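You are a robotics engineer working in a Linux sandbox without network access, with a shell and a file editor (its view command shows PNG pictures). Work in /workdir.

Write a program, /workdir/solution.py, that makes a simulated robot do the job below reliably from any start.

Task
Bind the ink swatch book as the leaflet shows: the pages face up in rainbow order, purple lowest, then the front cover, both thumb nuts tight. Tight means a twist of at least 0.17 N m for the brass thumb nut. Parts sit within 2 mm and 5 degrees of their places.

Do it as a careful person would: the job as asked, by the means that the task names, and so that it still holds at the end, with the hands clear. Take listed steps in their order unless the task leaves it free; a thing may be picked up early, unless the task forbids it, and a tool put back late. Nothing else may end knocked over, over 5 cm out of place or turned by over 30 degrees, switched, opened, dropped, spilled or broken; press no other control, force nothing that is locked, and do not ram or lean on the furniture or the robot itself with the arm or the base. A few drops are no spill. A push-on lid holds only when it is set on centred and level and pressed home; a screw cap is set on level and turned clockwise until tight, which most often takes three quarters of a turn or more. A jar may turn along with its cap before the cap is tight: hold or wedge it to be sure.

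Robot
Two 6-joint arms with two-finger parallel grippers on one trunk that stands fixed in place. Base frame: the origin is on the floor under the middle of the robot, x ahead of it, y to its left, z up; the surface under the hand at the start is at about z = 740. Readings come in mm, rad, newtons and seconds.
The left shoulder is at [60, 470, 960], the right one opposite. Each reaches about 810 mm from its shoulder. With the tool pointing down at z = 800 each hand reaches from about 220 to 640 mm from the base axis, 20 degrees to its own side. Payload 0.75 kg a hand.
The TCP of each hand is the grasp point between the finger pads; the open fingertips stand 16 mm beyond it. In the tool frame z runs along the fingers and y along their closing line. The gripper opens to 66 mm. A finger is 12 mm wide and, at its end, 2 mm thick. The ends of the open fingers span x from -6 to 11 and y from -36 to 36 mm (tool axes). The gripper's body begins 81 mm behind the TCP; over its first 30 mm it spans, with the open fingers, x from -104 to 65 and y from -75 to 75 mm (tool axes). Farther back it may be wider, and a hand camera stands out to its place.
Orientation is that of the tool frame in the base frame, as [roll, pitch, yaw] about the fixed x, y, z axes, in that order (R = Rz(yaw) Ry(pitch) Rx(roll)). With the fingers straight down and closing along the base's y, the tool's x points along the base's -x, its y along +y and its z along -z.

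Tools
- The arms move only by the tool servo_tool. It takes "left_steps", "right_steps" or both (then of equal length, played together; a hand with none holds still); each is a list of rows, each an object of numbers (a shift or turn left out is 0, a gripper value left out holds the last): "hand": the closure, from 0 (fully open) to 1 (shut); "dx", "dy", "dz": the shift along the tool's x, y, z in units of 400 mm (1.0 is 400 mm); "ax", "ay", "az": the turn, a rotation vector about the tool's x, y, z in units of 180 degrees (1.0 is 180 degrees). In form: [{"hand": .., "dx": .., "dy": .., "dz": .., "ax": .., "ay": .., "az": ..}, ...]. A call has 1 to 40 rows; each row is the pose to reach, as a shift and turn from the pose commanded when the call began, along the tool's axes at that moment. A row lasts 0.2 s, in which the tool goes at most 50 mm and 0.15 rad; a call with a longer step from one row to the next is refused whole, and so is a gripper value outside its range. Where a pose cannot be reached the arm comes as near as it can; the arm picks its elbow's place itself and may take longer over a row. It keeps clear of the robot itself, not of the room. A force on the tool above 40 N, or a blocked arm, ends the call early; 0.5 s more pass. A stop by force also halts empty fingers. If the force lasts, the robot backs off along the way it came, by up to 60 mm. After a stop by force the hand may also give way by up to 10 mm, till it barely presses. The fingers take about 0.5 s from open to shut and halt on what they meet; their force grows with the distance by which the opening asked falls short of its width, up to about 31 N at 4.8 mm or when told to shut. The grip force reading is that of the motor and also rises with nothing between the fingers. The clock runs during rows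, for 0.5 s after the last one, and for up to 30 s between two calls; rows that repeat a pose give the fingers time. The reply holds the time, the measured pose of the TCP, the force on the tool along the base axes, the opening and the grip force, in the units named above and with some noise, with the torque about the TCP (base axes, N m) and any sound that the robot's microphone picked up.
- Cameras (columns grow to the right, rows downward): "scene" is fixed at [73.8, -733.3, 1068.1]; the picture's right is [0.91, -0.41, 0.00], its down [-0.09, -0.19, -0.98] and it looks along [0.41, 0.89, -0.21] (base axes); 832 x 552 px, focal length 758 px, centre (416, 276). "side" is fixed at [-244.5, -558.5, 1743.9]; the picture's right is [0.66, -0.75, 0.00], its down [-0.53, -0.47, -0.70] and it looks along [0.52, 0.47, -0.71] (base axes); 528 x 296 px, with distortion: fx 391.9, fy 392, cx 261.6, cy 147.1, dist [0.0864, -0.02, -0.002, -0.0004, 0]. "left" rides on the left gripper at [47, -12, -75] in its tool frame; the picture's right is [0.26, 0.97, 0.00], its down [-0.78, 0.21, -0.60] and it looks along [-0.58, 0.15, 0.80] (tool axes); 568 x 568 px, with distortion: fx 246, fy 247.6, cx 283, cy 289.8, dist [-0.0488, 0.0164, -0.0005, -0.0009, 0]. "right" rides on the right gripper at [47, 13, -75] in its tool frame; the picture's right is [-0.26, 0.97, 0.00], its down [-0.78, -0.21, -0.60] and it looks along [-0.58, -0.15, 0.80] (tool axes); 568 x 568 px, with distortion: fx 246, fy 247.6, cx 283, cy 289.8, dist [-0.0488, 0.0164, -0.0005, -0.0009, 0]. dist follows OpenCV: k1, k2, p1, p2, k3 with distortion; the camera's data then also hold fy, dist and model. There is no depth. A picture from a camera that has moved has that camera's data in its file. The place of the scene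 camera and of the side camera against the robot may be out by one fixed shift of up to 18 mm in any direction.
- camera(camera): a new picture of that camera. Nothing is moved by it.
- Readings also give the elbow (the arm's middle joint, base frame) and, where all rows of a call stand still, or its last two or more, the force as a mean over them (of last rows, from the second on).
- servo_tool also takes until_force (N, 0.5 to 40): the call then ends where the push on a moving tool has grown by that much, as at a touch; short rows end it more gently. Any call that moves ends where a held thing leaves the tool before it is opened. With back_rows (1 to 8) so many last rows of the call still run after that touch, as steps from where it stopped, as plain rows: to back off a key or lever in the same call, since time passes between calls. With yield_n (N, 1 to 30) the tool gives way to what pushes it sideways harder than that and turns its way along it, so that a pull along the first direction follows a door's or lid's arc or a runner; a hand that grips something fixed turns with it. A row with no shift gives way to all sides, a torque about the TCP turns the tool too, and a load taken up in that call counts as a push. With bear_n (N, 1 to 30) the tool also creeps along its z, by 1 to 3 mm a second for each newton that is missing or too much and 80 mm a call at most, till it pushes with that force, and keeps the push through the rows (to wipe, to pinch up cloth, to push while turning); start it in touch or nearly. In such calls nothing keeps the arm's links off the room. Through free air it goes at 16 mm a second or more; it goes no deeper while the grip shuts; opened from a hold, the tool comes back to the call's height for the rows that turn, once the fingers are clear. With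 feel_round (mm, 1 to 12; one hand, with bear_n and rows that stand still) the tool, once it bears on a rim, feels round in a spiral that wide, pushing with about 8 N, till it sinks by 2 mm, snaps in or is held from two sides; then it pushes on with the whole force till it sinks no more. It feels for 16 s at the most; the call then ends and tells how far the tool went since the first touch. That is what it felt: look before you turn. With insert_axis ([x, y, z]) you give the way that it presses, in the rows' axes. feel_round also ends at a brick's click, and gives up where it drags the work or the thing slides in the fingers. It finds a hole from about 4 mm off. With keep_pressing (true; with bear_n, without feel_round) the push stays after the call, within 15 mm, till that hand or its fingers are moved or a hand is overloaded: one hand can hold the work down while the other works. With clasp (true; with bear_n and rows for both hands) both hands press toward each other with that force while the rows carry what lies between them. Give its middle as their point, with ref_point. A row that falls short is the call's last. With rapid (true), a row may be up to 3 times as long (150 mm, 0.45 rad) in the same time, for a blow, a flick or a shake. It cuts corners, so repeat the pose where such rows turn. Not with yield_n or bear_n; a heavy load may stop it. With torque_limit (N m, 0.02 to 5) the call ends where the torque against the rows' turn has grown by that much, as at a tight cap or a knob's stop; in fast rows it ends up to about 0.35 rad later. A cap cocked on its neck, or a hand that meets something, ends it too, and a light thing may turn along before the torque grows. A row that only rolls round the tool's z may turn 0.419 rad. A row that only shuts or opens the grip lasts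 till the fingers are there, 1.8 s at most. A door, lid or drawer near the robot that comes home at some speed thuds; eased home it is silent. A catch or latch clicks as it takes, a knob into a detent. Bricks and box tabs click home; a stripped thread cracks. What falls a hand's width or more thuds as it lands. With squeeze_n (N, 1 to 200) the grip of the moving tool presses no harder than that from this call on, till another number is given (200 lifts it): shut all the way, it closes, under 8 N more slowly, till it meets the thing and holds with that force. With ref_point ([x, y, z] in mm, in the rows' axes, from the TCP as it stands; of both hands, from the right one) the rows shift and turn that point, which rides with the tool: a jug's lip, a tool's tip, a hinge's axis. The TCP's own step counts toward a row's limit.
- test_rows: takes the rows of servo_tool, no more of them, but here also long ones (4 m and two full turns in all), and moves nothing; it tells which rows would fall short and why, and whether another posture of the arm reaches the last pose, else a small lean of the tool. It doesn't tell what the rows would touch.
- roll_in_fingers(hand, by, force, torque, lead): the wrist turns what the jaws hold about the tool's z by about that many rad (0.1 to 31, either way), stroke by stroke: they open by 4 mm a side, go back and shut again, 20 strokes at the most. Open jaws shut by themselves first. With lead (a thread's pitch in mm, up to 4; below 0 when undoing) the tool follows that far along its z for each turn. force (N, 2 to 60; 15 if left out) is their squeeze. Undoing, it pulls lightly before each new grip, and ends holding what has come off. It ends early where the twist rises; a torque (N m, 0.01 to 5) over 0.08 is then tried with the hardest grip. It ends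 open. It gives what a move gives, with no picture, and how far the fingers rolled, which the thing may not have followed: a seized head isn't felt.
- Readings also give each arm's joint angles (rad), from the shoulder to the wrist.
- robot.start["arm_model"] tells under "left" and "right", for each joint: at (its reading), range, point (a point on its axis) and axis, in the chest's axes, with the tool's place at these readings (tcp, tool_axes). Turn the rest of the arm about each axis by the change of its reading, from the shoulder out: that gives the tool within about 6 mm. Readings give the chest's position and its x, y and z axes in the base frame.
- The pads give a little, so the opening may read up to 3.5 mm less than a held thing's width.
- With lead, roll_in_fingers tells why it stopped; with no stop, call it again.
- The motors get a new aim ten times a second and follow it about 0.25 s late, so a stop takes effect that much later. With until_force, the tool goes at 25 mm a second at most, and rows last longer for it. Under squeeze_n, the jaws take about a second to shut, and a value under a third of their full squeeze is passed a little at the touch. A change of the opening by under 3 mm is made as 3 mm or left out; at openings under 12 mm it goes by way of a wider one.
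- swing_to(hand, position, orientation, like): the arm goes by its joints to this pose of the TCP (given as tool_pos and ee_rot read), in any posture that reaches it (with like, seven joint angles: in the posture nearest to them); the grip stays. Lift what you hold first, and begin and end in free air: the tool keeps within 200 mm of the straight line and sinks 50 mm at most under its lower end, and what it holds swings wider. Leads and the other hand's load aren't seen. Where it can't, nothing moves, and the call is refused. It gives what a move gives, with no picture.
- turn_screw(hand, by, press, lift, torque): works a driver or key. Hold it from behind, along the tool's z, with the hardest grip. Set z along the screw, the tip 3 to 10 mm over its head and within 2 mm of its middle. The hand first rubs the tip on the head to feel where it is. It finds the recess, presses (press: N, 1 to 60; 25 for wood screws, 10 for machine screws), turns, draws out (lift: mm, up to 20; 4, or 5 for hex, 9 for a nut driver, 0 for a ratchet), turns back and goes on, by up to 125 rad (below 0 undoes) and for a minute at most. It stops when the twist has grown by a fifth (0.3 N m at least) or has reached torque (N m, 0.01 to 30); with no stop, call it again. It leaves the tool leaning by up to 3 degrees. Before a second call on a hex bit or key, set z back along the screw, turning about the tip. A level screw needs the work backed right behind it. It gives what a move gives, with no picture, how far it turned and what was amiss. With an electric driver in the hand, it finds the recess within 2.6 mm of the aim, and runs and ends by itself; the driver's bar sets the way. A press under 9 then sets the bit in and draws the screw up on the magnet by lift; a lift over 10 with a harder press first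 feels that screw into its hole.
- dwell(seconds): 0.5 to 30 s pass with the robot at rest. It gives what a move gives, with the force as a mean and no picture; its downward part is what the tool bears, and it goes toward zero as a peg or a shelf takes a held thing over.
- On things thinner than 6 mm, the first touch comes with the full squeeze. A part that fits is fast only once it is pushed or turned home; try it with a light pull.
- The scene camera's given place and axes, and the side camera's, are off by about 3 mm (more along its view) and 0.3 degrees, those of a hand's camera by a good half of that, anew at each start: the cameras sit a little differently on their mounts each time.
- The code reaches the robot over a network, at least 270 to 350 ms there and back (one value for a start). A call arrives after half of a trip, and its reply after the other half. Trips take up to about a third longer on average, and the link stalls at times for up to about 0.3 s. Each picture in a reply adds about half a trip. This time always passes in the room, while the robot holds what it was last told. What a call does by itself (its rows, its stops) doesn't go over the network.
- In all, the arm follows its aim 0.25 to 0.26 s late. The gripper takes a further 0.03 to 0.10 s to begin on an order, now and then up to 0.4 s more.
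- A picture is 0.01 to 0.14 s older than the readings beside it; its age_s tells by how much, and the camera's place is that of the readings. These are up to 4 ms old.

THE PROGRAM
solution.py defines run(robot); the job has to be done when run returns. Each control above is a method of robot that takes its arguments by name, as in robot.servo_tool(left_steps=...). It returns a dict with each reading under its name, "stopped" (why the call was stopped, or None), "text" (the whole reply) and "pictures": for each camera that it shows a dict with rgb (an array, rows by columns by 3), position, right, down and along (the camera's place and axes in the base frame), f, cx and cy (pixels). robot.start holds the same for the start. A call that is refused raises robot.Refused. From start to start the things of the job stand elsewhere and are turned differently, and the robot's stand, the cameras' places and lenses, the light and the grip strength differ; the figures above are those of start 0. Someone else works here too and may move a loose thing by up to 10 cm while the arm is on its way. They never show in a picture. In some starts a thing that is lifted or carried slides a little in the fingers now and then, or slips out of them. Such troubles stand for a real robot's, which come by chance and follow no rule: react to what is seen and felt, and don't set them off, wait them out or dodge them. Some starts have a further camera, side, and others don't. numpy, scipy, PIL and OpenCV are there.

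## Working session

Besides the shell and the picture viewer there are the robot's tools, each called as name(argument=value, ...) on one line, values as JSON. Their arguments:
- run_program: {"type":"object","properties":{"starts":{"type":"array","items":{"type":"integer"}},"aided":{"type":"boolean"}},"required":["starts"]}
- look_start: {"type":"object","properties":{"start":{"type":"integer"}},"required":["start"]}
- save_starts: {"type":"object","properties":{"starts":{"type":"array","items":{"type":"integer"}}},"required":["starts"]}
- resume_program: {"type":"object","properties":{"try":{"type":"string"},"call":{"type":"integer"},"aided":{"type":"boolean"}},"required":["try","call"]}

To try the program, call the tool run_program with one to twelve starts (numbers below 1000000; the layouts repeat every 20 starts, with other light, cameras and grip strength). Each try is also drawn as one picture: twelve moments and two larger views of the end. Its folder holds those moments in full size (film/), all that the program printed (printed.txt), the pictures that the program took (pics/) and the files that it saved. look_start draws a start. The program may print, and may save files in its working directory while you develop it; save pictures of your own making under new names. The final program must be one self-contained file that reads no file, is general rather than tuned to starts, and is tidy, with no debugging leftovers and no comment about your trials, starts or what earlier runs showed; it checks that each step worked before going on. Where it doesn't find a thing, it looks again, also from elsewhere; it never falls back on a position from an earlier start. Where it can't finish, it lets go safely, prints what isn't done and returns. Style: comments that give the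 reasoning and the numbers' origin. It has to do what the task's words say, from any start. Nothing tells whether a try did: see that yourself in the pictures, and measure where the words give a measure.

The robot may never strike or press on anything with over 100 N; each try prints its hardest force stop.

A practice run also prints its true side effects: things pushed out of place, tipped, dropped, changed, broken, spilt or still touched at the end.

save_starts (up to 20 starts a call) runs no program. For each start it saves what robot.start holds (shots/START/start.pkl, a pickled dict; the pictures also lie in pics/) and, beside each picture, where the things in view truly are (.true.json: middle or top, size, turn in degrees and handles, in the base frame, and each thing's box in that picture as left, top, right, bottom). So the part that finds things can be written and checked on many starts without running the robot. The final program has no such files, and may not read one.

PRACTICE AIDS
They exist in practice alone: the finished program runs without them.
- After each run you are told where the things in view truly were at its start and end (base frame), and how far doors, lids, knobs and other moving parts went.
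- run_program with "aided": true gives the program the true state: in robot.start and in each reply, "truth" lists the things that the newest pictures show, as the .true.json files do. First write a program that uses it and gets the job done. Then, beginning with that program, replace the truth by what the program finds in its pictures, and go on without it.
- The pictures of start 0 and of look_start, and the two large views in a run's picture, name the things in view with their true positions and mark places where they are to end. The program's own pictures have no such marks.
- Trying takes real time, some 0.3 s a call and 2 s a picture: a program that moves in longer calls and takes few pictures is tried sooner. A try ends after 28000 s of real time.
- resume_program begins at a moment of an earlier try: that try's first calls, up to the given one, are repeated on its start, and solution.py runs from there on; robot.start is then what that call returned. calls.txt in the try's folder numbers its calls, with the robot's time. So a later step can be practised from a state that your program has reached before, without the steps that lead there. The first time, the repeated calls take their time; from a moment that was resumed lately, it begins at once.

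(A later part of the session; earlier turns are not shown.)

```bash
cd /workdir; mkdir -p tmp; cat > tmp/summ.py <<'E'
import pickle,json,glob
for i in range(20):
    s=pickle.load(open(f'shots/{i}/start.pkl','rb'))
    T={}
    for f in glob.glob(f'shots/{i}/pics/*.true.json'):
        for t in json.load(open(f))['things']:
            T[(t['name'],tuple(t['centre']))]=t
    print('=== start',i, 'L',s['left_tool_pos'],s['left_ee_rot'],'R',s['right_tool_pos'],s['right_ee_rot'], list(s['pictures']), s['chest position'], s['pictures']['scene']['position'],s['pictures']['scene']['f'],s['pictures']['left']['f'],s['pictures']['left']['rgb'].shape)
    for k,t in sorted(T.items()):
        print('   ',t['name'],t['centre'],t.get('size'),t.get('yaw'),t.get('tilt'),t.get('foot_top_z'))
E
python3 tmp/summ.py
```

```text
=== start 0 L [349.2, 59.1, 1023.8] [3.129, -0.009, 3.14] R [420.6, -284.0, 1022.0] [-3.136, -0.009, -3.14] ['scene', 'right', 'left', 'side'] [-0.0, -0.2, 960.0] [  73.8 -733.3 1068.1] 758.3 246.0 (568, 568, 3)
    back cover with posts [420.0, 35.0, 780.0] [126.0, 48.0, 37.0] -90.0 0 [762.0, 799.0]
    blue swatch page [504.0, 225.0, 761.0] [126.0, 56.0, 3.0] -90.0 0 [760.0, 763.0]
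    brass thumb nut [332.0, -5.0, 757.0] [25.0, 25.0, 14.0] -90.0 0 [750.0, 764.0]
    brass thumb nut [332.0, 75.0, 757.0] [25.0, 25.0, 14.0] -90.0 0 [750.0, 764.0]
    front cover [512.0, 35.0, 761.0] [126.0, 48.0, 3.0] -90.0 0 [760.0, 763.0]
    green swatch page [328.0, -155.0, 761.0] [126.0, 56.0, 3.0] -90.0 0 [760.0, 763.0]
    leaf-stamped t-shirt [448.0, -406.0, 770.0] None None None None
    leaflet [696.0, -10.0, 873.0] [420.0, 193.0, 265.0] -90.0 0 [740.0, 1005.0]
    orange swatch page [504.0, -155.0, 761.0] [126.0, 56.0, 3.0] -90.0 0 [760.0, 763.0]
    purple swatch page [416.0, -155.0, 761.0] [126.0, 56.0, 3.0] -90.0 0 [760.0, 763.0]
    red swatch page [416.0, 225.0, 761.0] [126.0, 56.0, 3.0] -90.0 0 [760.0, 763.0]
    swatch book board [420.0, 35.0, 753.0] [540.0, 270.0, 25.0] -90.0 0 [740.0, 765.0]
    yellow swatch page [328.0, 225.0, 761.0] [126.0, 56.0, 3.0] -90.0 0 [760.0, 763.0]
=== start 1 L [299.1, 190.6, 1102.0] [3.133, -0.007, -3.141] R [343.3, -87.1, 1003.8] [-3.129, -0.009, -3.14] ['scene', 'right', 'left', 'side'] [0.0, -0.1, 959.9] [   2.1 1135.9 1394. ] 758.3 246.0 (568, 568, 3)
    back cover with posts [420.0, 135.0, 780.0] [126.0, 48.0, 37.0] -90.0 0 [762.0, 799.0]
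    blue swatch page [504.0, 325.0, 761.0] [126.0, 56.0, 3.0] -90.0 0 [760.0, 763.0]
    brass thumb nut [332.0, 95.0, 757.0] [25.0, 25.0, 14.0] -90.0 0 [750.0, 764.0]
    brass thumb nut [332.0, 175.0, 757.0] [25.0, 25.0, 14.0] -90.0 0 [750.0, 764.0]
    front cover [512.0, 135.0, 761.0] [126.0, 48.0, 3.0] -90.0 0 [760.0, 763.0]
    green swatch page [328.0, -55.0, 761.0] [126.0, 56.0, 3.0] -90.0 0 [760.0, 763.0]
    leaf-stamped t-shirt [448.0, -306.0, 770.0] None None None None
    leaflet [676.0, 138.0, 873.0] [420.0, 193.0, 265.0] -92.0 0 [740.0, 1005.0]
    orange swatch page [504.0, -55.0, 761.0] [126.0, 56.0, 3.0] -90.0 0 [760.0, 763.0]
    purple swatch page [416.0, -55.0, 761.0] [126.0, 56.0, 3.0] -90.0 0 [760.0, 763.0]
    red swatch page [416.0, 325.0, 761.0] [126.0, 56.0, 3.0] -90.0 0 [760.0, 763.0]
    swatch book board [420.0, 135.0, 753.0] [540.0, 270.0, 25.0] -90.0 0 [740.0, 765.0]
    yellow swatch page [328.0, 325.0, 761.0] [126.0, 56.0, 3.0] -90.0 0 [760.0, 763.0]
=== start 2 L [431.7, 237.2, 996.3] [3.135, -0.011, 3.142] R [340.7, -95.3, 1032.8] [-3.131, -0.007, -3.138] ['scene', 'right', 'left', 'side'] [0.0, 0.0, 960.1] [  59.3  847.2 1160. ] 730.0 246.0 (568, 568, 3)
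    back cover with posts [420.0, 135.0, 780.0] [126.0, 48.0, 37.0] -90.0 0 [762.0, 799.0]
    blue swatch page [504.0, 325.0, 761.0] [126.0, 56.0, 3.0] -90.0 0 [760.0, 763.0]
    brass thumb nut [332.0, 95.0, 757.0] [25.0, 25.0, 14.0] -90.0 0 [750.0, 764.0]
    brass thumb nut [332.0, 187.0, 757.0] [25.0, 25.0, 14.0] 69.0 0 [750.0, 764.0]
    front cover [512.0, 135.0, 761.0] [126.0, 48.0, 3.0] -90.0 0 [760.0, 763.0]
    green swatch page [328.0, -55.0, 761.0] [126.0, 56.0, 3.0] -90.0 0 [760.0, 763.0]
    leaf-stamped t-shirt [448.0, -306.0, 770.0] None None None None
    leaflet [688.0, 79.0, 873.0] [420.0, 193.0, 265.0] -91.0 0 [740.0, 1005.0]
    orange swatch page [504.0, -55.0, 761.0] [126.0, 56.0, 3.0] -90.0 0 [760.0, 763.0]
    purple swatch page [416.0, -55.0, 761.0] [126.0, 56.0, 3.0] -90.0 0 [760.0, 763.0]
    red swatch page [416.0, 325.0, 761.0] [126.0, 56.0, 3.0] -90.0 0 [760.0, 763.0]
    swatch book board [420.0, 135.0, 753.0] [540.0, 270.0, 25.0] -90.0 0 [740.0, 765.0]
    yellow swatch page [328.0, 325.0, 761.0] [126.0, 56.0, 3.0] -90.0 0 [760.0, 763.0]
=== start 3 L [306.2, 178.2, 1080.8] [3.133, -0.007, 3.141] R [351.1, -46.9, 1014.7] [-3.128, -0.009, -3.14] ['scene', 'right', 'left', 'side'] [0.0, 0.0, 960.2] [ -15.5  833.  1221.3] 717.0 246.0 (568, 568, 3)
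    back cover with posts [420.0, 185.0, 780.0] [126.0, 48.0, 37.0] -90.0 0 [762.0, 799.0]
    blue swatch page [504.0, 375.0, 761.0] [126.0, 56.0, 3.0] -90.0 0 [760.0, 763.0]
    brass thumb nut [332.0, 145.0, 757.0] [25.0, 25.0, 14.0] -90.0 0 [750.0, 764.0]
    brass thumb nut [332.0, 225.0, 757.0] [25.0, 25.0, 14.0] -90.0 0 [750.0, 764.0]
    front cover [512.0, 185.0, 761.0] [126.0, 48.0, 3.0] -90.0 0 [760.0, 763.0]
    green swatch page [328.0, -5.0, 761.0] [126.0, 56.0, 3.0] -90.0 0 [760.0, 763.0]
    leaf-stamped t-shirt [448.0, -256.0, 770.0] None None None None
    leaflet [691.0, 104.0, 873.0] [420.0, 193.0, 265.0] -94.0 0 [740.0, 1005.0]
    orange swatch page [504.0, -5.0, 761.0] [126.0, 56.0, 3.0] -90.0 0 [760.0, 763.0]
    purple swatch page [416.0, -5.0, 761.0] [126.0, 56.0, 3.0] -90.0 0 [760.0, 763.0]
    red swatch page [416.0, 375.0, 761.0] [126.0, 56.0, 3.0] -90.0 0 [760.0, 763.0]
    swatch book board [420.0, 185.0, 753.0] [540.0, 270.0, 25.0] -90.0 0 [740.0, 765.0]
    yellow swatch page [328.0, 375.0, 761.0] [126.0, 56.0, 3.0] -90.0 0 [760.0, 763.0]
=== start 4 L [357.0, 218.2, 1019.9] [3.135, -0.007, 3.142] R [337.7, -104.9, 1017.5] [-3.131, -0.005, 3.141] ['scene', 'right', 'left', 'side'] [0.1, -0.1, 960.0] [-170.7 -340.6 1125.9] 758.3 246.0 (568, 568, 3)
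    back cover with posts [470.0, 185.0, 780.0] [126.0, 48.0, 37.0] -90.0 0 [762.0, 799.0]
    blue swatch page [554.0, 375.0, 761.0] [126.0, 56.0, 3.0] -90.0 0 [760.0, 763.0]
    brass thumb nut [382.0, 145.0, 757.0] [25.0, 25.0, 14.0] -90.0 0 [750.0, 764.0]
    brass thumb nut [382.0, 225.0, 757.0] [25.0, 25.0, 14.0] -90.0 0 [750.0, 764.0]
    front cover [562.0, 185.0, 761.0] [126.0, 48.0, 3.0] -90.0 0 [760.0, 763.0]
    green swatch page [378.0, -5.0, 761.0] [126.0, 56.0, 3.0] -90.0 0 [760.0, 763.0]
    leaf-stamped t-shirt [498.0, -256.0, 770.0] None None None None
    leaflet [736.0, 108.0, 873.0] [420.0, 193.0, 265.0] -96.0 0 [740.0, 1005.0]
    orange swatch page [554.0, -5.0, 761.0] [126.0, 56.0, 3.0] -90.0 0 [760.0, 763.0]
    purple swatch page [466.0, -5.0, 761.0] [126.0, 56.0, 3.0] -90.0 0 [760.0, 763.0]
    red swatch page [466.0, 375.0, 761.0] [126.0, 56.0, 3.0] -90.0 0 [760.0, 763.0]
    swatch book board [470.0, 185.0, 753.0] [540.0, 270.0, 25.0] -90.0 0 [740.0, 765.0]
    yellow swatch page [378.0, 375.0, 761.0] [126.0, 56.0, 3.0] -90.0 0 [760.0, 763.0]
=== start 5 L [392.2, 248.0, 1031.6] [3.136, -0.011, 3.141] R [338.0, -105.9, 1025.9] [-3.131, -0.007, -3.142] ['scene', 'right', 'left', 'side'] [-0.1, -0.0, 959.9] [-193.2 -423.3 1118.7] 758.3 246.0 (568, 568, 3)
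    back cover with posts [420.0, 135.0, 780.0] [126.0, 48.0, 37.0] -90.0 0 [762.0, 799.0]
    blue swatch page [504.0, 325.0, 761.0] [126.0, 56.0, 3.0] -90.0 0 [760.0, 763.0]
    brass thumb nut [319.0, 83.0, 757.0] [25.0, 25.0, 14.0] -86.0 0 [750.0, 764.0]
    brass thumb nut [331.0, 167.0, 757.0] [25.0, 25.0, 14.0] 14.0 0 [750.0, 764.0]
    front cover [512.0, 135.0, 761.0] [126.0, 48.0, 3.0] -90.0 0 [760.0, 763.0]
    green swatch page [328.0, -55.0, 761.0] [126.0, 56.0, 3.0] -90.0 0 [760.0, 763.0]
    leaf-stamped t-shirt [448.0, -306.0, 770.0] None None None None
    leaflet [707.0, 184.0, 873.0] [420.0, 193.0, 265.0] -91.0 0 [740.0, 1005.0]
    orange swatch page [504.0, -55.0, 761.0] [126.0, 56.0, 3.0] -90.0 0 [760.0, 763.0]
    purple swatch page [416.0, -55.0, 761.0] [126.0, 56.0, 3.0] -90.0 0 [760.0, 763.0]
    red swatch page [416.0, 325.0, 761.0] [126.0, 56.0, 3.0] -90.0 0 [760.0, 763.0]
    swatch book board [420.0, 135.0, 753.0] [540.0, 270.0, 25.0] -90.0 0 [740.0, 765.0]
    yellow swatch page [328.0, 325.0, 761.0] [126.0, 56.0, 3.0] -90.0 0 [760.0, 763.0]
=== start 6 L [340.5, 97.5, 990.3] [3.131, -0.009, -3.142] R [423.2, -341.3, 1039.1] [-3.14, -0.01, -3.14] ['scene', 'right', 'left', 'side'] [0.1, 0.0, 960.0] [  94.1  697.5 1254.7] 716.4 246.0 (568, 568, 3)
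    back cover with posts [370.0, 35.0, 780.0] [126.0, 48.0, 37.0] -90.0 0 [762.0, 799.0]
    blue swatch page [454.0, 225.0, 761.0] [126.0, 56.0, 3.0] -90.0 0 [760.0, 763.0]
    brass thumb nut [282.0, -5.0, 757.0] [25.0, 25.0, 14.0] -90.0 0 [750.0, 764.0]
    brass thumb nut [282.0, 75.0, 757.0] [25.0, 25.0, 14.0] -90.0 0 [750.0, 764.0]
    front cover [462.0, 35.0, 761.0] [126.0, 48.0, 3.0] -90.0 0 [760.0, 763.0]
    green swatch page [278.0, -155.0, 761.0] [126.0, 56.0, 3.0] -90.0 0 [760.0, 763.0]
    leaf-stamped t-shirt [398.0, -406.0, 770.0] None None None None
    leaflet [650.0, 14.0, 873.0] [420.0, 193.0, 265.0] -92.0 0 [740.0, 1005.0]
    orange swatch page [454.0, -155.0, 761.0] [126.0, 56.0, 3.0] -90.0 0 [760.0, 763.0]
    purple swatch page [366.0, -155.0, 761.0] [126.0, 56.0, 3.0] -90.0 0 [760.0, 763.0]
    red swatch page [366.0, 225.0, 761.0] [126.0, 56.0, 3.0] -90.0 0 [760.0, 763.0]
    swatch book board [370.0, 35.0, 753.0] [540.0, 270.0, 25.0] -90.0 0 [740.0, 765.0]
    yellow swatch page [278.0, 225.0, 761.0] [126.0, 56.0, 3.0] -90.0 0 [760.0, 763.0]
=== start 7 L [327.9, 133.0, 1012.2] [3.131, -0.009, 3.141] R [393.6, -139.4, 969.8] [-3.131, -0.007, -3.14] ['scene', 'right', 'left', 'side'] [0.1, -0.0, 960.0] [ -79.4 1090.9 1126.1] 758.3 246.0 (568, 568, 3)
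    back cover with posts [520.0, 85.0, 780.0] [126.0, 48.0, 37.0] -90.0 0 [762.0, 799.0]
    blue swatch page [604.0, 275.0, 761.0] [126.0, 56.0, 3.0] -90.0 0 [760.0, 763.0]
    brass thumb nut [412.0, 139.0, 757.0] [25.0, 25.0, 14.0] 38.0 0 [750.0, 764.0]
    brass thumb nut [421.0, 57.0, 757.0] [25.0, 25.0, 14.0] 71.0 0 [750.0, 764.0]
    front cover [612.0, 85.0, 761.0] [126.0, 48.0, 3.0] -90.0 0 [760.0, 763.0]
    green swatch page [428.0, -105.0, 761.0] [126.0, 56.0, 3.0] -90.0 0 [760.0, 763.0]
    leaf-stamped t-shirt [548.0, -356.0, 770.0] None None None None
    orange swatch page [604.0, -105.0, 761.0] [126.0, 56.0, 3.0] -90.0 0 [760.0, 763.0]
    purple swatch page [516.0, -105.0, 761.0] [126.0, 56.0, 3.0] -90.0 0 [760.0, 763.0]
    red swatch page [516.0, 275.0, 761.0] [126.0, 56.0, 3.0] -90.0 0 [760.0, 763.0]
    swatch book board [520.0, 85.0, 753.0] [540.0, 270.0, 25.0] -90.0 0 [740.0, 765.0]
    yellow swatch page [428.0, 275.0, 761.0] [126.0, 56.0, 3.0] -90.0 0 [760.0, 763.0]
=== start 8 L [313.2, 165.4, 1039.7] [3.133, -0.005, 3.14] R [341.2, -93.1, 1034.7] [-3.131, -0.009, -3.138] ['scene', 'right', 'left', 'side'] [0.1, 0.2, 960.0] [ 188.1  893.8 1107.8] 735.7 246.0 (568, 568, 3)
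    back cover with posts [420.0, 135.0, 780.0] [126.0, 48.0, 37.0] -90.0 0 [762.0, 799.0]
    blue swatch page [504.0, 325.0, 761.0] [126.0, 56.0, 3.0] -90.0 0 [760.0, 763.0]
    brass thumb nut [332.0, 95.0, 757.0] [25.0, 25.0, 14.0] -90.0 0 [750.0, 764.0]
    brass thumb nut [332.0, 175.0, 757.0] [25.0, 25.0, 14.0] -90.0 0 [750.0, 764.0]
    front cover [512.0, 135.0, 761.0] [126.0, 48.0, 3.0] -90.0 0 [760.0, 763.0]
    green swatch page [328.0, -55.0, 761.0] [126.0, 56.0, 3.0] -90.0 0 [760.0, 763.0]
    leaf-stamped t-shirt [448.0, -306.0, 770.0] None None None None
    leaflet [708.0, 89.0, 873.0] [420.0, 193.0, 265.0] -90.0 0 [740.0, 1005.0]
    orange swatch page [504.0, -55.0, 761.0] [126.0, 56.0, 3.0] -90.0 0 [760.0, 763.0]
    purple swatch page [416.0, -55.0, 761.0] [126.0, 56.0, 3.0] -90.0 0 [760.0, 763.0]
    red swatch page [416.0, 325.0, 761.0] [126.0, 56.0, 3.0] -90.0 0 [760.0, 763.0]
    swatch book board [420.0, 135.0, 753.0] [540.0, 270.0, 25.0] -90.0 0 [740.0, 765.0]
    yellow swatch page [328.0, 325.0, 761.0] [126.0, 56.0, 3.0] -90.0 0 [760.0, 763.0]
=== start 9 L [339.8, 99.1, 1047.3] [3.129, -0.008, 3.14] R [300.6, -188.1, 1081.9] [-3.135, -0.005, -3.14] ['scene', 'right', 'left', 'side'] [0.0, -0.0, 959.8] [-261.9 -437.8 1252.4] 758.3 246.0 (568, 568, 3)
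    back cover with posts [370.0, 35.0, 780.0] [126.0, 48.0, 37.0] -90.0 0 [762.0, 799.0]
    blue swatch page [454.0, 225.0, 761.0] [126.0, 56.0, 3.0] -90.0 0 [760.0, 763.0]
    brass thumb nut [282.0, -5.0, 757.0] [25.0, 25.0, 14.0] -90.0 0 [750.0, 764.0]
    brass thumb nut [282.0, 75.0, 757.0] [25.0, 25.0, 14.0] -90.0 0 [750.0, 764.0]
    front cover [462.0, 35.0, 761.0] [126.0, 48.0, 3.0] -90.0 0 [760.0, 763.0]
    green swatch page [278.0, -155.0, 761.0] [126.0, 56.0, 3.0] -90.0 0 [760.0, 763.0]
    leaf-stamped t-shirt [398.0, -406.0, 770.0] None None None None
    leaflet [651.0, 78.0, 873.0] [420.0, 193.0, 265.0] -94.0 0 [740.0, 1005.0]
    orange swatch page [454.0, -155.0, 761.0] [126.0, 56.0, 3.0] -90.0 0 [760.0, 763.0]
    purple swatch page [366.0, -155.0, 761.0] [126.0, 56.0, 3.0] -90.0 0 [760.0, 763.0]
    red swatch page [366.0, 225.0, 761.0] [126.0, 56.0, 3.0] -90.0 0 [760.0, 763.0]
    swatch book board [370.0, 35.0, 753.0] [540.0, 270.0, 25.0] -90.0 0 [740.0, 765.0]
    yellow swatch page [278.0, 225.0, 761.0] [126.0, 56.0, 3.0] -90.0 0 [760.0, 763.0]
=== start 10 L [316.2, 160.4, 1076.2] [3.133, -0.007, 3.14] R [341.2, -92.8, 1029.4] [-3.131, -0.008, -3.14] ['scene', 'right', 'left', 'side'] [0.1, 0.1, 960.0] [ 104.9  882.8 1075.1] 757.9 246.0 (568, 568, 3)
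    back cover with posts [420.0, 135.0, 780.0] [126.0, 48.0, 37.0] -90.0 0 [762.0, 799.0]
    blue swatch page [504.0, 325.0, 761.0] [126.0, 56.0, 3.0] -90.0 0 [760.0, 763.0]
    brass thumb nut [332.0, 95.0, 757.0] [25.0, 25.0, 14.0] -90.0 0 [750.0, 764.0]
    brass thumb nut [332.0, 175.0, 757.0] [25.0, 25.0, 14.0] -90.0 0 [750.0, 764.0]
    front cover [512.0, 135.0, 761.0] [126.0, 48.0, 3.0] -90.0 0 [760.0, 763.0]
    green swatch page [328.0, -55.0, 761.0] [126.0, 56.0, 3.0] -90.0 0 [760.0, 763.0]
    leaf-stamped t-shirt [448.0, -306.0, 770.0] None None None None
    leaflet [689.0, 208.0, 873.0] [420.0, 193.0, 265.0] -88.0 0 [740.0, 1005.0]
    orange swatch page [504.0, -55.0, 761.0] [126.0, 56.0, 3.0] -90.0 0 [760.0, 763.0]
    purple swatch page [416.0, -55.0, 761.0] [126.0, 56.0, 3.0] -90.0 0 [760.0, 763.0]
    red swatch page [416.0, 325.0, 761.0] [126.0, 56.0, 3.0] -90.0 0 [760.0, 763.0]
    swatch book board [420.0, 135.0, 753.0] [540.0, 270.0, 25.0] -90.0 0 [740.0, 765.0]
    yellow swatch page [328.0, 325.0, 761.0] [126.0, 56.0, 3.0] -90.0 0 [760.0, 763.0]
=== start 11 L [370.3, 316.0, 1002.7] [3.138, -0.01, 3.142] R [353.8, -6.6, 968.0] [-3.126, -0.007, -3.139] ['scene', 'right', 'left', 'side'] [-0.4, -0.0, 960.1] [ 189.4  998.6 1174.8] 758.3 246.0 (568, 568, 3)
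    back cover with posts [420.0, 235.0, 780.0] [126.0, 48.0, 37.0] -90.0 0 [762.0, 799.0]
    blue swatch page [504.0, 425.0, 761.0] [126.0, 56.0, 3.0] -90.0 0 [760.0, 763.0]
    brass thumb nut [316.0, 288.0, 757.0] [25.0, 25.0, 14.0] 69.0 0 [750.0, 764.0]
    brass thumb nut [332.0, 195.0, 757.0] [25.0, 25.0, 14.0] -90.0 0 [750.0, 764.0]
    front cover [512.0, 235.0, 761.0] [126.0, 48.0, 3.0] -90.0 0 [760.0, 763.0]
    green swatch page [328.0, 45.0, 761.0] [126.0, 56.0, 3.0] -90.0 0 [760.0, 763.0]
    leaf-stamped t-shirt [448.0, -206.0, 770.0] None None None None
    leaflet [679.0, 131.0, 873.0] [420.0, 193.0, 265.0] -92.0 0 [740.0, 1005.0]
    orange swatch page [504.0, 45.0, 761.0] [126.0, 56.0, 3.0] -90.0 0 [760.0, 763.0]
    purple swatch page [416.0, 45.0, 761.0] [126.0, 56.0, 3.0] -90.0 0 [760.0, 763.0]
    red swatch page [416.0, 425.0, 761.0] [126.0, 56.0, 3.0] -90.0 0 [760.0, 763.0]
    swatch book board [420.0, 235.0, 753.0] [540.0, 270.0, 25.0] -90.0 0 [740.0, 765.0]
    yellow swatch page [328.0, 425.0, 761.0] [126.0, 56.0, 3.0] -90.0 0 [760.0, 763.0]
=== start 12 L [314.0, 164.6, 1047.7] [3.131, -0.007, 3.141] R [394.7, -137.2, 970.8] [-3.131, -0.009, -3.14] ['scene', 'right', 'left', 'side'] [-0.2, -0.2, 959.9] [ 281.6 -691.  1063.8] 758.3 246.0 (568, 568, 3)
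    back cover with posts [420.0, 135.0, 780.0] [126.0, 48.0, 37.0] -90.0 0 [762.0, 799.0]
    blue swatch page [504.0, 325.0, 761.0] [126.0, 56.0, 3.0] -90.0 0 [760.0, 763.0]
    brass thumb nut [332.0, 95.0, 757.0] [25.0, 25.0, 14.0] -90.0 0 [750.0, 764.0]
    brass thumb nut [332.0, 175.0, 757.0] [25.0, 25.0, 14.0] -90.0 0 [750.0, 764.0]
    front cover [512.0, 135.0, 761.0] [126.0, 48.0, 3.0] -90.0 0 [760.0, 763.0]
    green swatch page [328.0, -55.0, 761.0] [126.0, 56.0, 3.0] -90.0 0 [760.0, 763.0]
    leaf-stamped t-shirt [448.0, -306.0, 770.0] None None None None
    leaflet [692.0, 25.0, 873.0] [420.0, 193.0, 265.0] -86.0 0 [740.0, 1005.0]
    orange swatch page [504.0, -55.0, 761.0] [126.0, 56.0, 3.0] -90.0 0 [760.0, 763.0]
    purple swatch page [416.0, -55.0, 761.0] [126.0, 56.0, 3.0] -90.0 0 [760.0, 763.0]
    red swatch page [416.0, 325.0, 761.0] [126.0, 56.0, 3.0] -90.0 0 [760.0, 763.0]
    swatch book board [420.0, 135.0, 753.0] [540.0, 270.0, 25.0] -90.0 0 [740.0, 765.0]
    yellow swatch page [328.0, 325.0, 761.0] [126.0, 56.0, 3.0] -90.0 0 [760.0, 763.0]
=== start 13 L [408.8, 243.5, 996.1] [3.135, -0.009, -3.141] R [265.8, -115.2, 1087.8] [-3.133, -0.005, 3.141] ['scene', 'right', 'left', 'side'] [-0.0, -0.1, 960.0] [-117.6 -468.  1151.5] 758.3 246.0 (568, 568, 3)
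    back cover with posts [420.0, 135.0, 780.0] [126.0, 48.0, 37.0] -90.0 0 [762.0, 799.0]
    blue swatch page [504.0, 325.0, 761.0] [126.0, 56.0, 3.0] -90.0 0 [760.0, 763.0]
    brass thumb nut [332.0, 95.0, 757.0] [25.0, 25.0, 14.0] -90.0 0 [750.0, 764.0]
    brass thumb nut [332.0, 175.0, 757.0] [25.0, 25.0, 14.0] -90.0 0 [750.0, 764.0]
    front cover [512.0, 135.0, 761.0] [126.0, 48.0, 3.0] -90.0 0 [760.0, 763.0]
    green swatch page [328.0, -55.0, 761.0] [126.0, 56.0, 3.0] -90.0 0 [760.0, 763.0]
    leaf-stamped t-shirt [448.0, -306.0, 770.0] None None None None
    leaflet [694.0, 146.0, 873.0] [420.0, 193.0, 265.0] -84.0 0 [740.0, 1005.0]
    orange swatch page [504.0, -55.0, 761.0] [126.0, 56.0, 3.0] -90.0 0 [760.0, 763.0]
    purple swatch page [416.0, -55.0, 761.0] [126.0, 56.0, 3.0] -90.0 0 [760.0, 763.0]
    red swatch page [416.0, 325.0, 761.0] [126.0, 56.0, 3.0] -90.0 0 [760.0, 763.0]
    swatch book board [420.0, 135.0, 753.0] [540.0, 270.0, 25.0] -90.0 0 [740.0, 765.0]
    yellow swatch page [328.0, 325.0, 761.0] [126.0, 56.0, 3.0] -90.0 0 [760.0, 763.0]
=== start 14 L [372.5, 189.8, 1017.3] [3.133, -0.011, 3.14] R [341.5, -94.6, 1028.8] [-3.131, -0.007, -3.14] ['scene', 'right', 'left', 'side'] [0.2, -0.1, 960.1] [  39.1  868.6 1139.5] 758.3 246.0 (568, 568, 3)
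    back cover with posts [420.0, 135.0, 780.0] [126.0, 48.0, 37.0] -90.0 0 [762.0, 799.0]
    blue swatch page [504.0, 325.0, 761.0] [126.0, 56.0, 3.0] -90.0 0 [760.0, 763.0]
    brass thumb nut [332.0, 175.0, 757.0] [25.0, 25.0, 14.0] -90.0 0 [750.0, 764.0]
    brass thumb nut [345.0, 81.0, 757.0] [25.0, 25.0, 14.0] 77.0 0 [750.0, 764.0]
    front cover [512.0, 135.0, 761.0] [126.0, 48.0, 3.0] -90.0 0 [760.0, 763.0]
    green swatch page [328.0, -55.0, 761.0] [126.0, 56.0, 3.0] -90.0 0 [760.0, 763.0]
    leaf-stamped t-shirt [448.0, -306.0, 770.0] None None None None
    leaflet [687.0, 46.0, 873.0] [420.0, 193.0, 265.0] -87.0 0 [740.0, 1005.0]
    orange swatch page [504.0, -55.0, 761.0] [126.0, 56.0, 3.0] -90.0 0 [760.0, 763.0]
    purple swatch page [416.0, -55.0, 761.0] [126.0, 56.0, 3.0] -90.0 0 [760.0, 763.0]
    red swatch page [416.0, 325.0, 761.0] [126.0, 56.0, 3.0] -90.0 0 [760.0, 763.0]
    swatch book board [420.0, 135.0, 753.0] [540.0, 270.0, 25.0] -90.0 0 [740.0, 765.0]
    yellow swatch page [328.0, 325.0, 761.0] [126.0, 56.0, 3.0] -90.0 0 [760.0, 763.0]
=== start 15 L [319.0, 155.0, 1070.2] [3.133, -0.005, -3.141] R [326.0, -138.9, 1048.6] [-3.131, -0.007, 3.141] ['scene', 'right', 'left', 'side'] [-0.1, 0.0, 960.0] [ -80.  -500.  1198.1] 758.3 246.0 (568, 568, 3)
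    back cover with posts [420.0, 135.0, 780.0] [126.0, 48.0, 37.0] -90.0 0 [762.0, 799.0]
    blue swatch page [504.0, 325.0, 761.0] [126.0, 56.0, 3.0] -90.0 0 [760.0, 763.0]
    brass thumb nut [332.0, 175.0, 757.0] [25.0, 25.0, 14.0] -90.0 0 [750.0, 764.0]
    brass thumb nut [350.0, 95.0, 757.0] [25.0, 25.0, 14.0] -70.0 0 [750.0, 764.0]
    front cover [512.0, 135.0, 761.0] [126.0, 48.0, 3.0] -90.0 0 [760.0, 763.0]
    green swatch page [328.0, -55.0, 761.0] [126.0, 56.0, 3.0] -90.0 0 [760.0, 763.0]
    leaf-stamped t-shirt [448.0, -306.0, 770.0] None None None None
    leaflet [678.0, 92.0, 873.0] [420.0, 193.0, 265.0] -89.0 0 [740.0, 1005.0]
    orange swatch page [504.0, -55.0, 761.0] [126.0, 56.0, 3.0] -90.0 0 [760.0, 763.0]
    purple swatch page [416.0, -55.0, 761.0] [126.0, 56.0, 3.0] -90.0 0 [760.0, 763.0]
    red swatch page [416.0, 325.0, 761.0] [126.0, 56.0, 3.0] -90.0 0 [760.0, 763.0]
    swatch book board [420.0, 135.0, 753.0] [540.0, 270.0, 25.0] -90.0 0 [740.0, 765.0]
    yellow swatch page [328.0, 325.0, 761.0] [126.0, 56.0, 3.0] -90.0 0 [760.0, 763.0]
=== start 16 L [303.5, 182.2, 1083.4] [3.135, -0.008, 3.141] R [282.5, -64.1, 1059.9] [-3.129, -0.005, -3.138] ['scene', 'right', 'left', 'side'] [0.0, 0.1, 960.0] [ -58.7 -476.3 1129.9] 758.3 246.0 (568, 568, 3)
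    back cover with posts [420.0, 185.0, 780.0] [126.0, 48.0, 37.0] -90.0 0 [762.0, 799.0]
    blue swatch page [504.0, 375.0, 761.0] [126.0, 56.0, 3.0] -90.0 0 [760.0, 763.0]
    brass thumb nut [313.0, 123.0, 757.0] [25.0, 25.0, 14.0] -51.0 0 [750.0, 764.0]
    brass thumb nut [332.0, 225.0, 757.0] [25.0, 25.0, 14.0] -90.0 0 [750.0, 764.0]
    front cover [512.0, 185.0, 761.0] [126.0, 48.0, 3.0] -90.0 0 [760.0, 763.0]
    green swatch page [328.0, -5.0, 761.0] [126.0, 56.0, 3.0] -90.0 0 [760.0, 763.0]
    leaf-stamped t-shirt [448.0, -256.0, 770.0] None None None None
    orange swatch page [504.0, -5.0, 761.0] [126.0, 56.0, 3.0] -90.0 0 [760.0, 763.0]
    purple swatch page [416.0, -5.0, 761.0] [126.0, 56.0, 3.0] -90.0 0 [760.0, 763.0]
    red swatch page [416.0, 375.0, 761.0] [126.0, 56.0, 3.0] -90.0 0 [760.0, 763.0]
    swatch book board [420.0, 185.0, 753.0] [540.0, 270.0, 25.0] -90.0 0 [740.0, 765.0]
    yellow swatch page [328.0, 375.0, 761.0] [126.0, 56.0, 3.0] -90.0 0 [760.0, 763.0]
=== start 17 L [349.4, 56.2, 969.1] [3.129, -0.01, -3.142] R [313.2, -165.0, 1095.4] [-3.131, -0.007, -3.14] ['scene', 'right', 'left', 'side'] [0.1, -0.0, 960.0] [  -16.2 -1061.   1299.2] 758.3 246.0 (568, 568, 3)
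    back cover with posts [370.0, 35.0, 780.0] [126.0, 48.0, 37.0] -90.0 0 [762.0, 799.0]
    blue swatch page [454.0, 225.0, 761.0] [126.0, 56.0, 3.0] -90.0 0 [760.0, 763.0]
    brass thumb nut [282.0, -5.0, 757.0] [25.0, 25.0, 14.0] -90.0 0 [750.0, 764.0]
    brass thumb nut [282.0, 75.0, 757.0] [25.0, 25.0, 14.0] -90.0 0 [750.0, 764.0]
    front cover [462.0, 35.0, 761.0] [126.0, 48.0, 3.0] -90.0 0 [760.0, 763.0]
    green swatch page [278.0, -155.0, 761.0] [126.0, 56.0, 3.0] -90.0 0 [760.0, 763.0]
    leaf-stamped t-shirt [398.0, -406.0, 770.0] None None None None
    leaflet [625.0, -95.0, 873.0] [420.0, 193.0, 265.0] -88.0 0 [740.0, 1005.0]
    orange swatch page [454.0, -155.0, 761.0] [126.0, 56.0, 3.0] -90.0 0 [760.0, 763.0]
    purple swatch page [366.0, -155.0, 761.0] [126.0, 56.0, 3.0] -90.0 0 [760.0, 763.0]
    red swatch page [366.0, 225.0, 761.0] [126.0, 56.0, 3.0] -90.0 0 [760.0, 763.0]
    swatch book board [370.0, 35.0, 753.0] [540.0, 270.0, 25.0] -90.0 0 [740.0, 765.0]
    yellow swatch page [278.0, 225.0, 761.0] [126.0, 56.0, 3.0] -90.0 0 [760.0, 763.0]
=== start 18 L [369.0, 197.2, 1010.0] [3.133, -0.009, -3.141] R [330.1, -127.5, 1012.0] [-3.133, -0.007, -3.14] ['scene', 'right', 'left', 'side'] [-0.1, 0.0, 960.1] [  64.   821.1 1048.1] 758.3 246.0 (568, 568, 3)
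    back cover with posts [520.0, 135.0, 780.0] [126.0, 48.0, 37.0] -90.0 0 [762.0, 799.0]
    blue swatch page [604.0, 325.0, 761.0] [126.0, 56.0, 3.0] -90.0 0 [760.0, 763.0]
    brass thumb nut [432.0, 175.0, 757.0] [25.0, 25.0, 14.0] -90.0 0 [750.0, 764.0]
    brass thumb nut [440.0, 82.0, 757.0] [25.0, 25.0, 14.0] -56.0 0 [750.0, 764.0]
    front cover [612.0, 135.0, 761.0] [126.0, 48.0, 3.0] -90.0 0 [760.0, 763.0]
    green swatch page [428.0, -55.0, 761.0] [126.0, 56.0, 3.0] -90.0 0 [760.0, 763.0]
    leaf-stamped t-shirt [548.0, -306.0, 770.0] None None None None
    orange swatch page [604.0, -55.0, 761.0] [126.0, 56.0, 3.0] -90.0 0 [760.0, 763.0]
    purple swatch page [516.0, -55.0, 761.0] [126.0, 56.0, 3.0] -90.0 0 [760.0, 763.0]
    red swatch page [516.0, 325.0, 761.0] [126.0, 56.0, 3.0] -90.0 0 [760.0, 763.0]
    swatch book board [520.0, 135.0, 753.0] [540.0, 270.0, 25.0] -90.0 0 [740.0, 765.0]
    yellow swatch page [428.0, 325.0, 761.0] [126.0, 56.0, 3.0] -90.0 0 [760.0, 763.0]
=== start 19 L [276.1, 88.5, 1063.0] [3.131, -0.007, 3.14] R [387.8, -227.0, 1017.8] [-3.135, -0.009, -3.14] ['scene', 'right', 'left', 'side'] [-0.1, -0.1, 960.0] [ 158.6  713.8 1245.7] 694.1 246.0 (568, 568, 3)
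    back cover with posts [470.0, 35.0, 780.0] [126.0, 48.0, 37.0] -90.0 0 [762.0, 799.0]
    blue swatch page [554.0, 225.0, 761.0] [126.0, 56.0, 3.0] -90.0 0 [760.0, 763.0]
    brass thumb nut [382.0, 75.0, 757.0] [25.0, 25.0, 14.0] -90.0 0 [750.0, 764.0]
    brass thumb nut [400.0, 10.0, 757.0] [25.0, 25.0, 14.0] 146.0 0 [750.0, 764.0]
    front cover [562.0, 35.0, 761.0] [126.0, 48.0, 3.0] -90.0 0 [760.0, 763.0]
    green swatch page [378.0, -155.0, 761.0] [126.0, 56.0, 3.0] -90.0 0 [760.0, 763.0]
    leaf-stamped t-shirt [498.0, -406.0, 770.0] None None None None
    orange swatch page [554.0, -155.0, 761.0] [126.0, 56.0, 3.0] -90.0 0 [760.0, 763.0]
    purple swatch page [466.0, -155.0, 761.0] [126.0, 56.0, 3.0] -90.0 0 [760.0, 763.0]
    red swatch page [466.0, 225.0, 761.0] [126.0, 56.0, 3.0] -90.0 0 [760.0, 763.0]
    swatch book board [470.0, 35.0, 753.0] [540.0, 270.0, 25.0] -90.0 0 [740.0, 765.0]
    yellow swatch page [378.0, 225.0, 761.0] [126.0, 56.0, 3.0] -90.0 0 [760.0, 763.0]
```

```bash
cd /workdir; cat > tmp/c.py <<'E'
import pickle,cv2,numpy as np
s=pickle.load(open('shots/0/start.pkl','rb'))
im=s['pictures']['scene']['rgb'][:,:,::-1]
cv2.imwrite('tmp/a.png',cv2.resize(im[140:460,470:832],None,fx=3.5,fy=3.5,interpolation=cv2.INTER_CUBIC))
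cv2.imwrite('tmp/b.png',cv2.resize(im[290:540,240:680],None,fx=3.2,fy=3.2,interpolation=cv2.INTER_CUBIC))
im=s['pictures']['left']['rgb'][:,:,::-1]
cv2.imwrite('tmp/c.png',cv2.resize(im[::-1,::-1],None,fx=2,fy=2,interpolation=cv2.INTER_CUBIC))
E
python3 tmp/c.py
```

```text
(no output)
```

View /workdir/tmp/a.png

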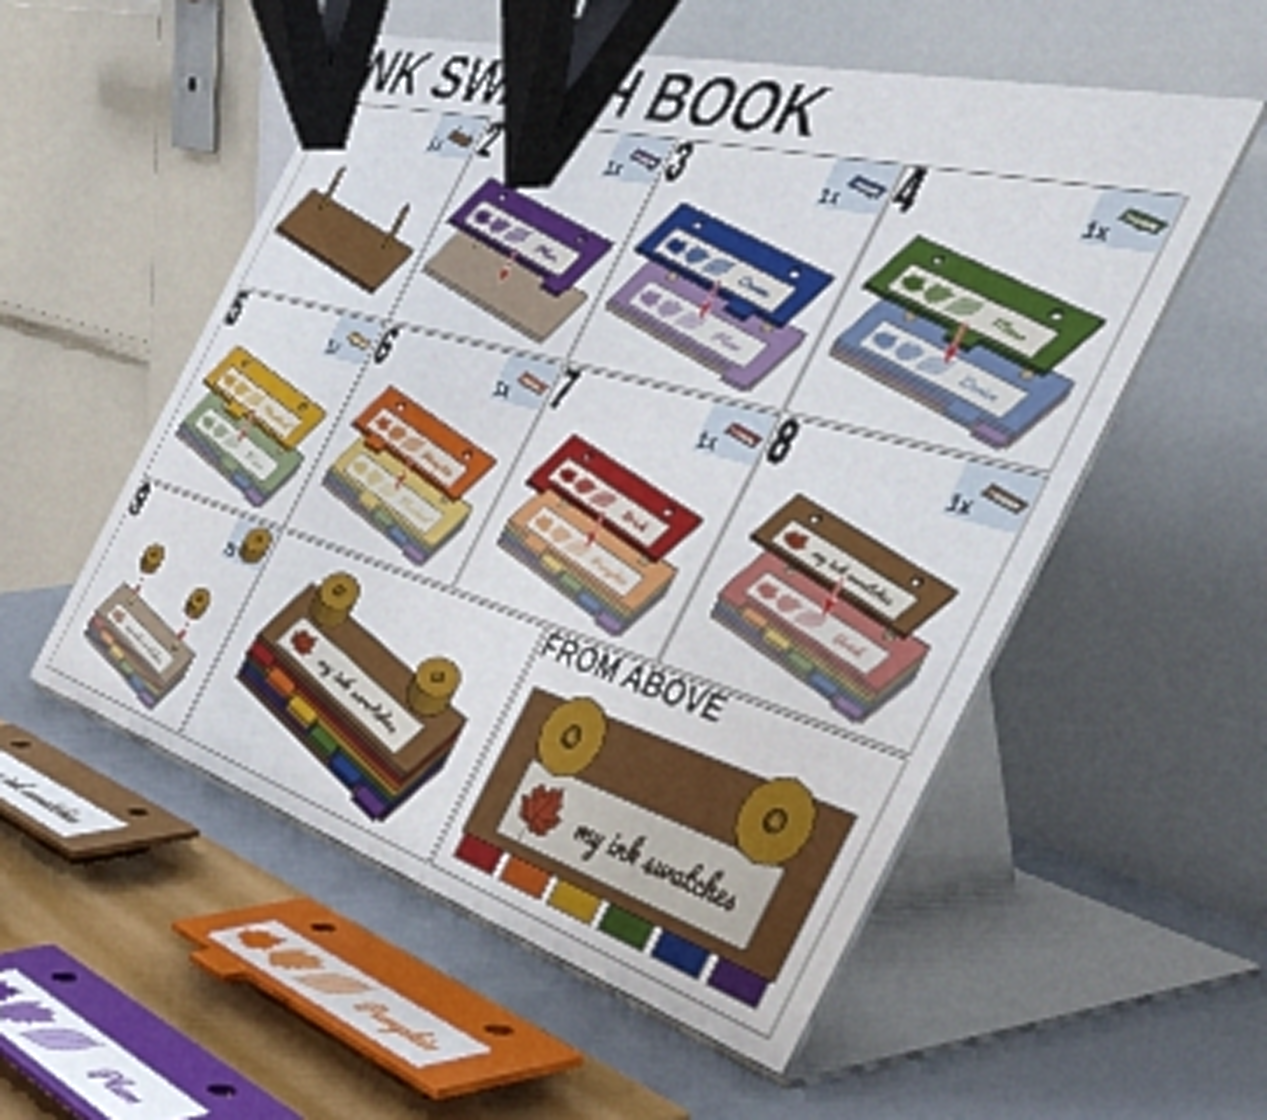

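View /workdir/tmp/b.png

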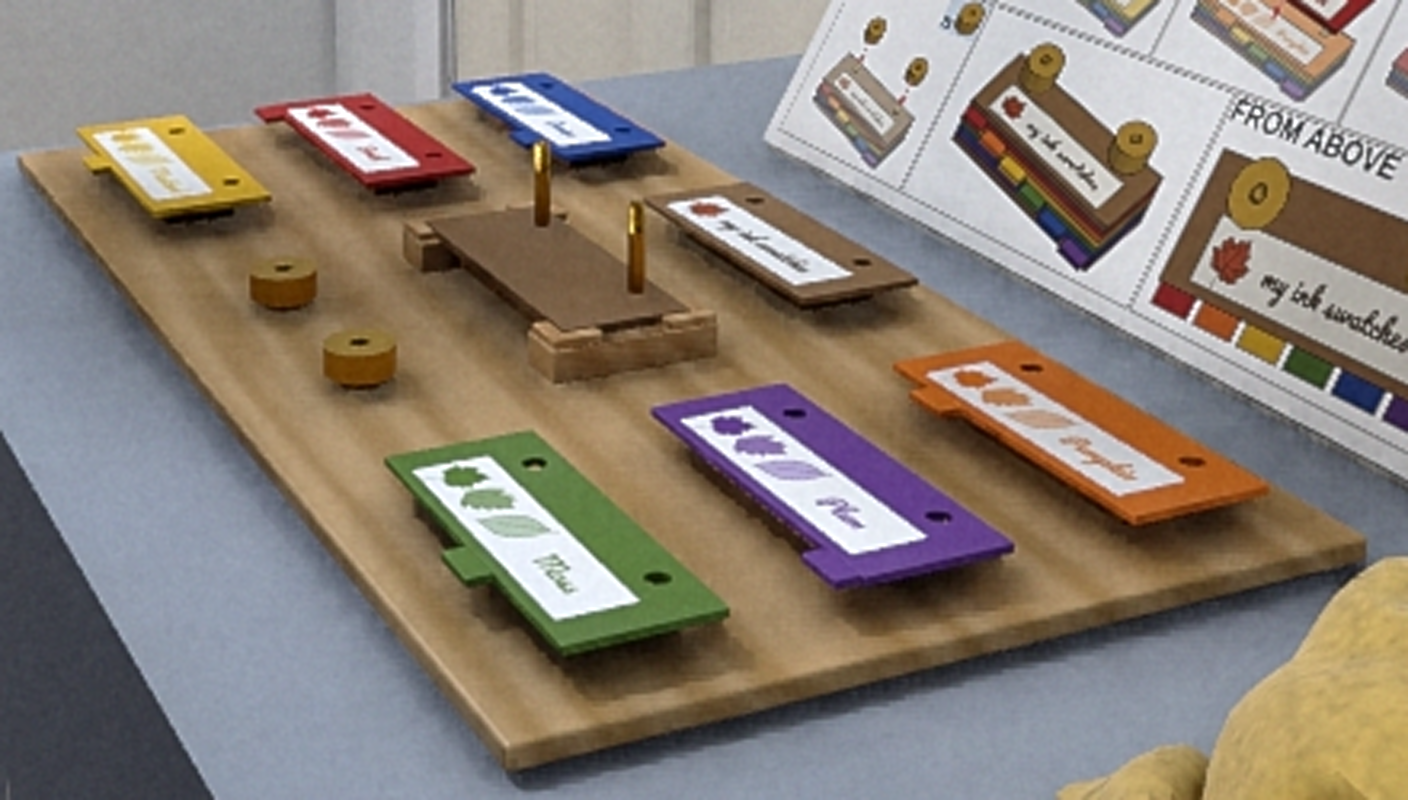

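View /workdir/tmp/c.png

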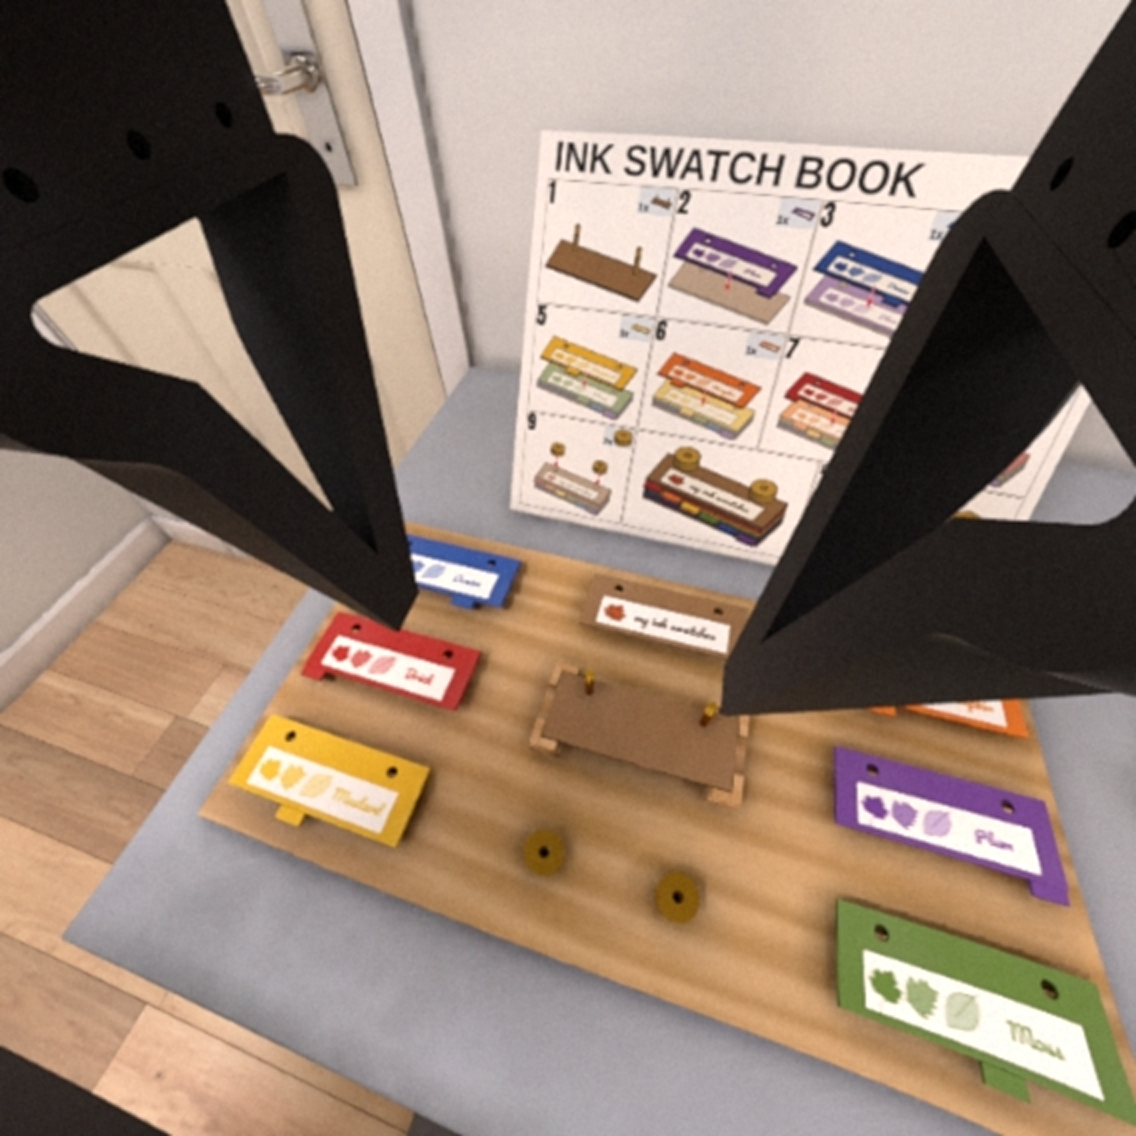

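```bash
cd /workdir; cat > tmp/c.py <<'E'
import pickle,cv2,numpy as np
for cam,sz,cols in (('left',(380,380),5),('scene',(480,318),4),('right',(380,380),5)):
    ims=[]
    for i in range(20):
        s=pickle.load(open(f'shots/{i}/start.pkl','rb'))
        im=s['pictures'][cam]['rgb'][:,:,::-1]
        if cam!='scene': im=im[::-1,::-1]
        im=cv2.resize(np.ascontiguousarray(im),sz,interpolation=cv2.INTER_AREA)
        cv2.putText(im,str(i),(5,25),0,0.8,(0,255,255),2)
        ims.append(im)
    cv2.imwrite(f'tmp/sheet_{cam}.png',np.vstack([np.hstack(ims[r:r+cols]) for r in range(0,20,cols)]))
E
python3 tmp/c.py
```

```text
(no output)
```

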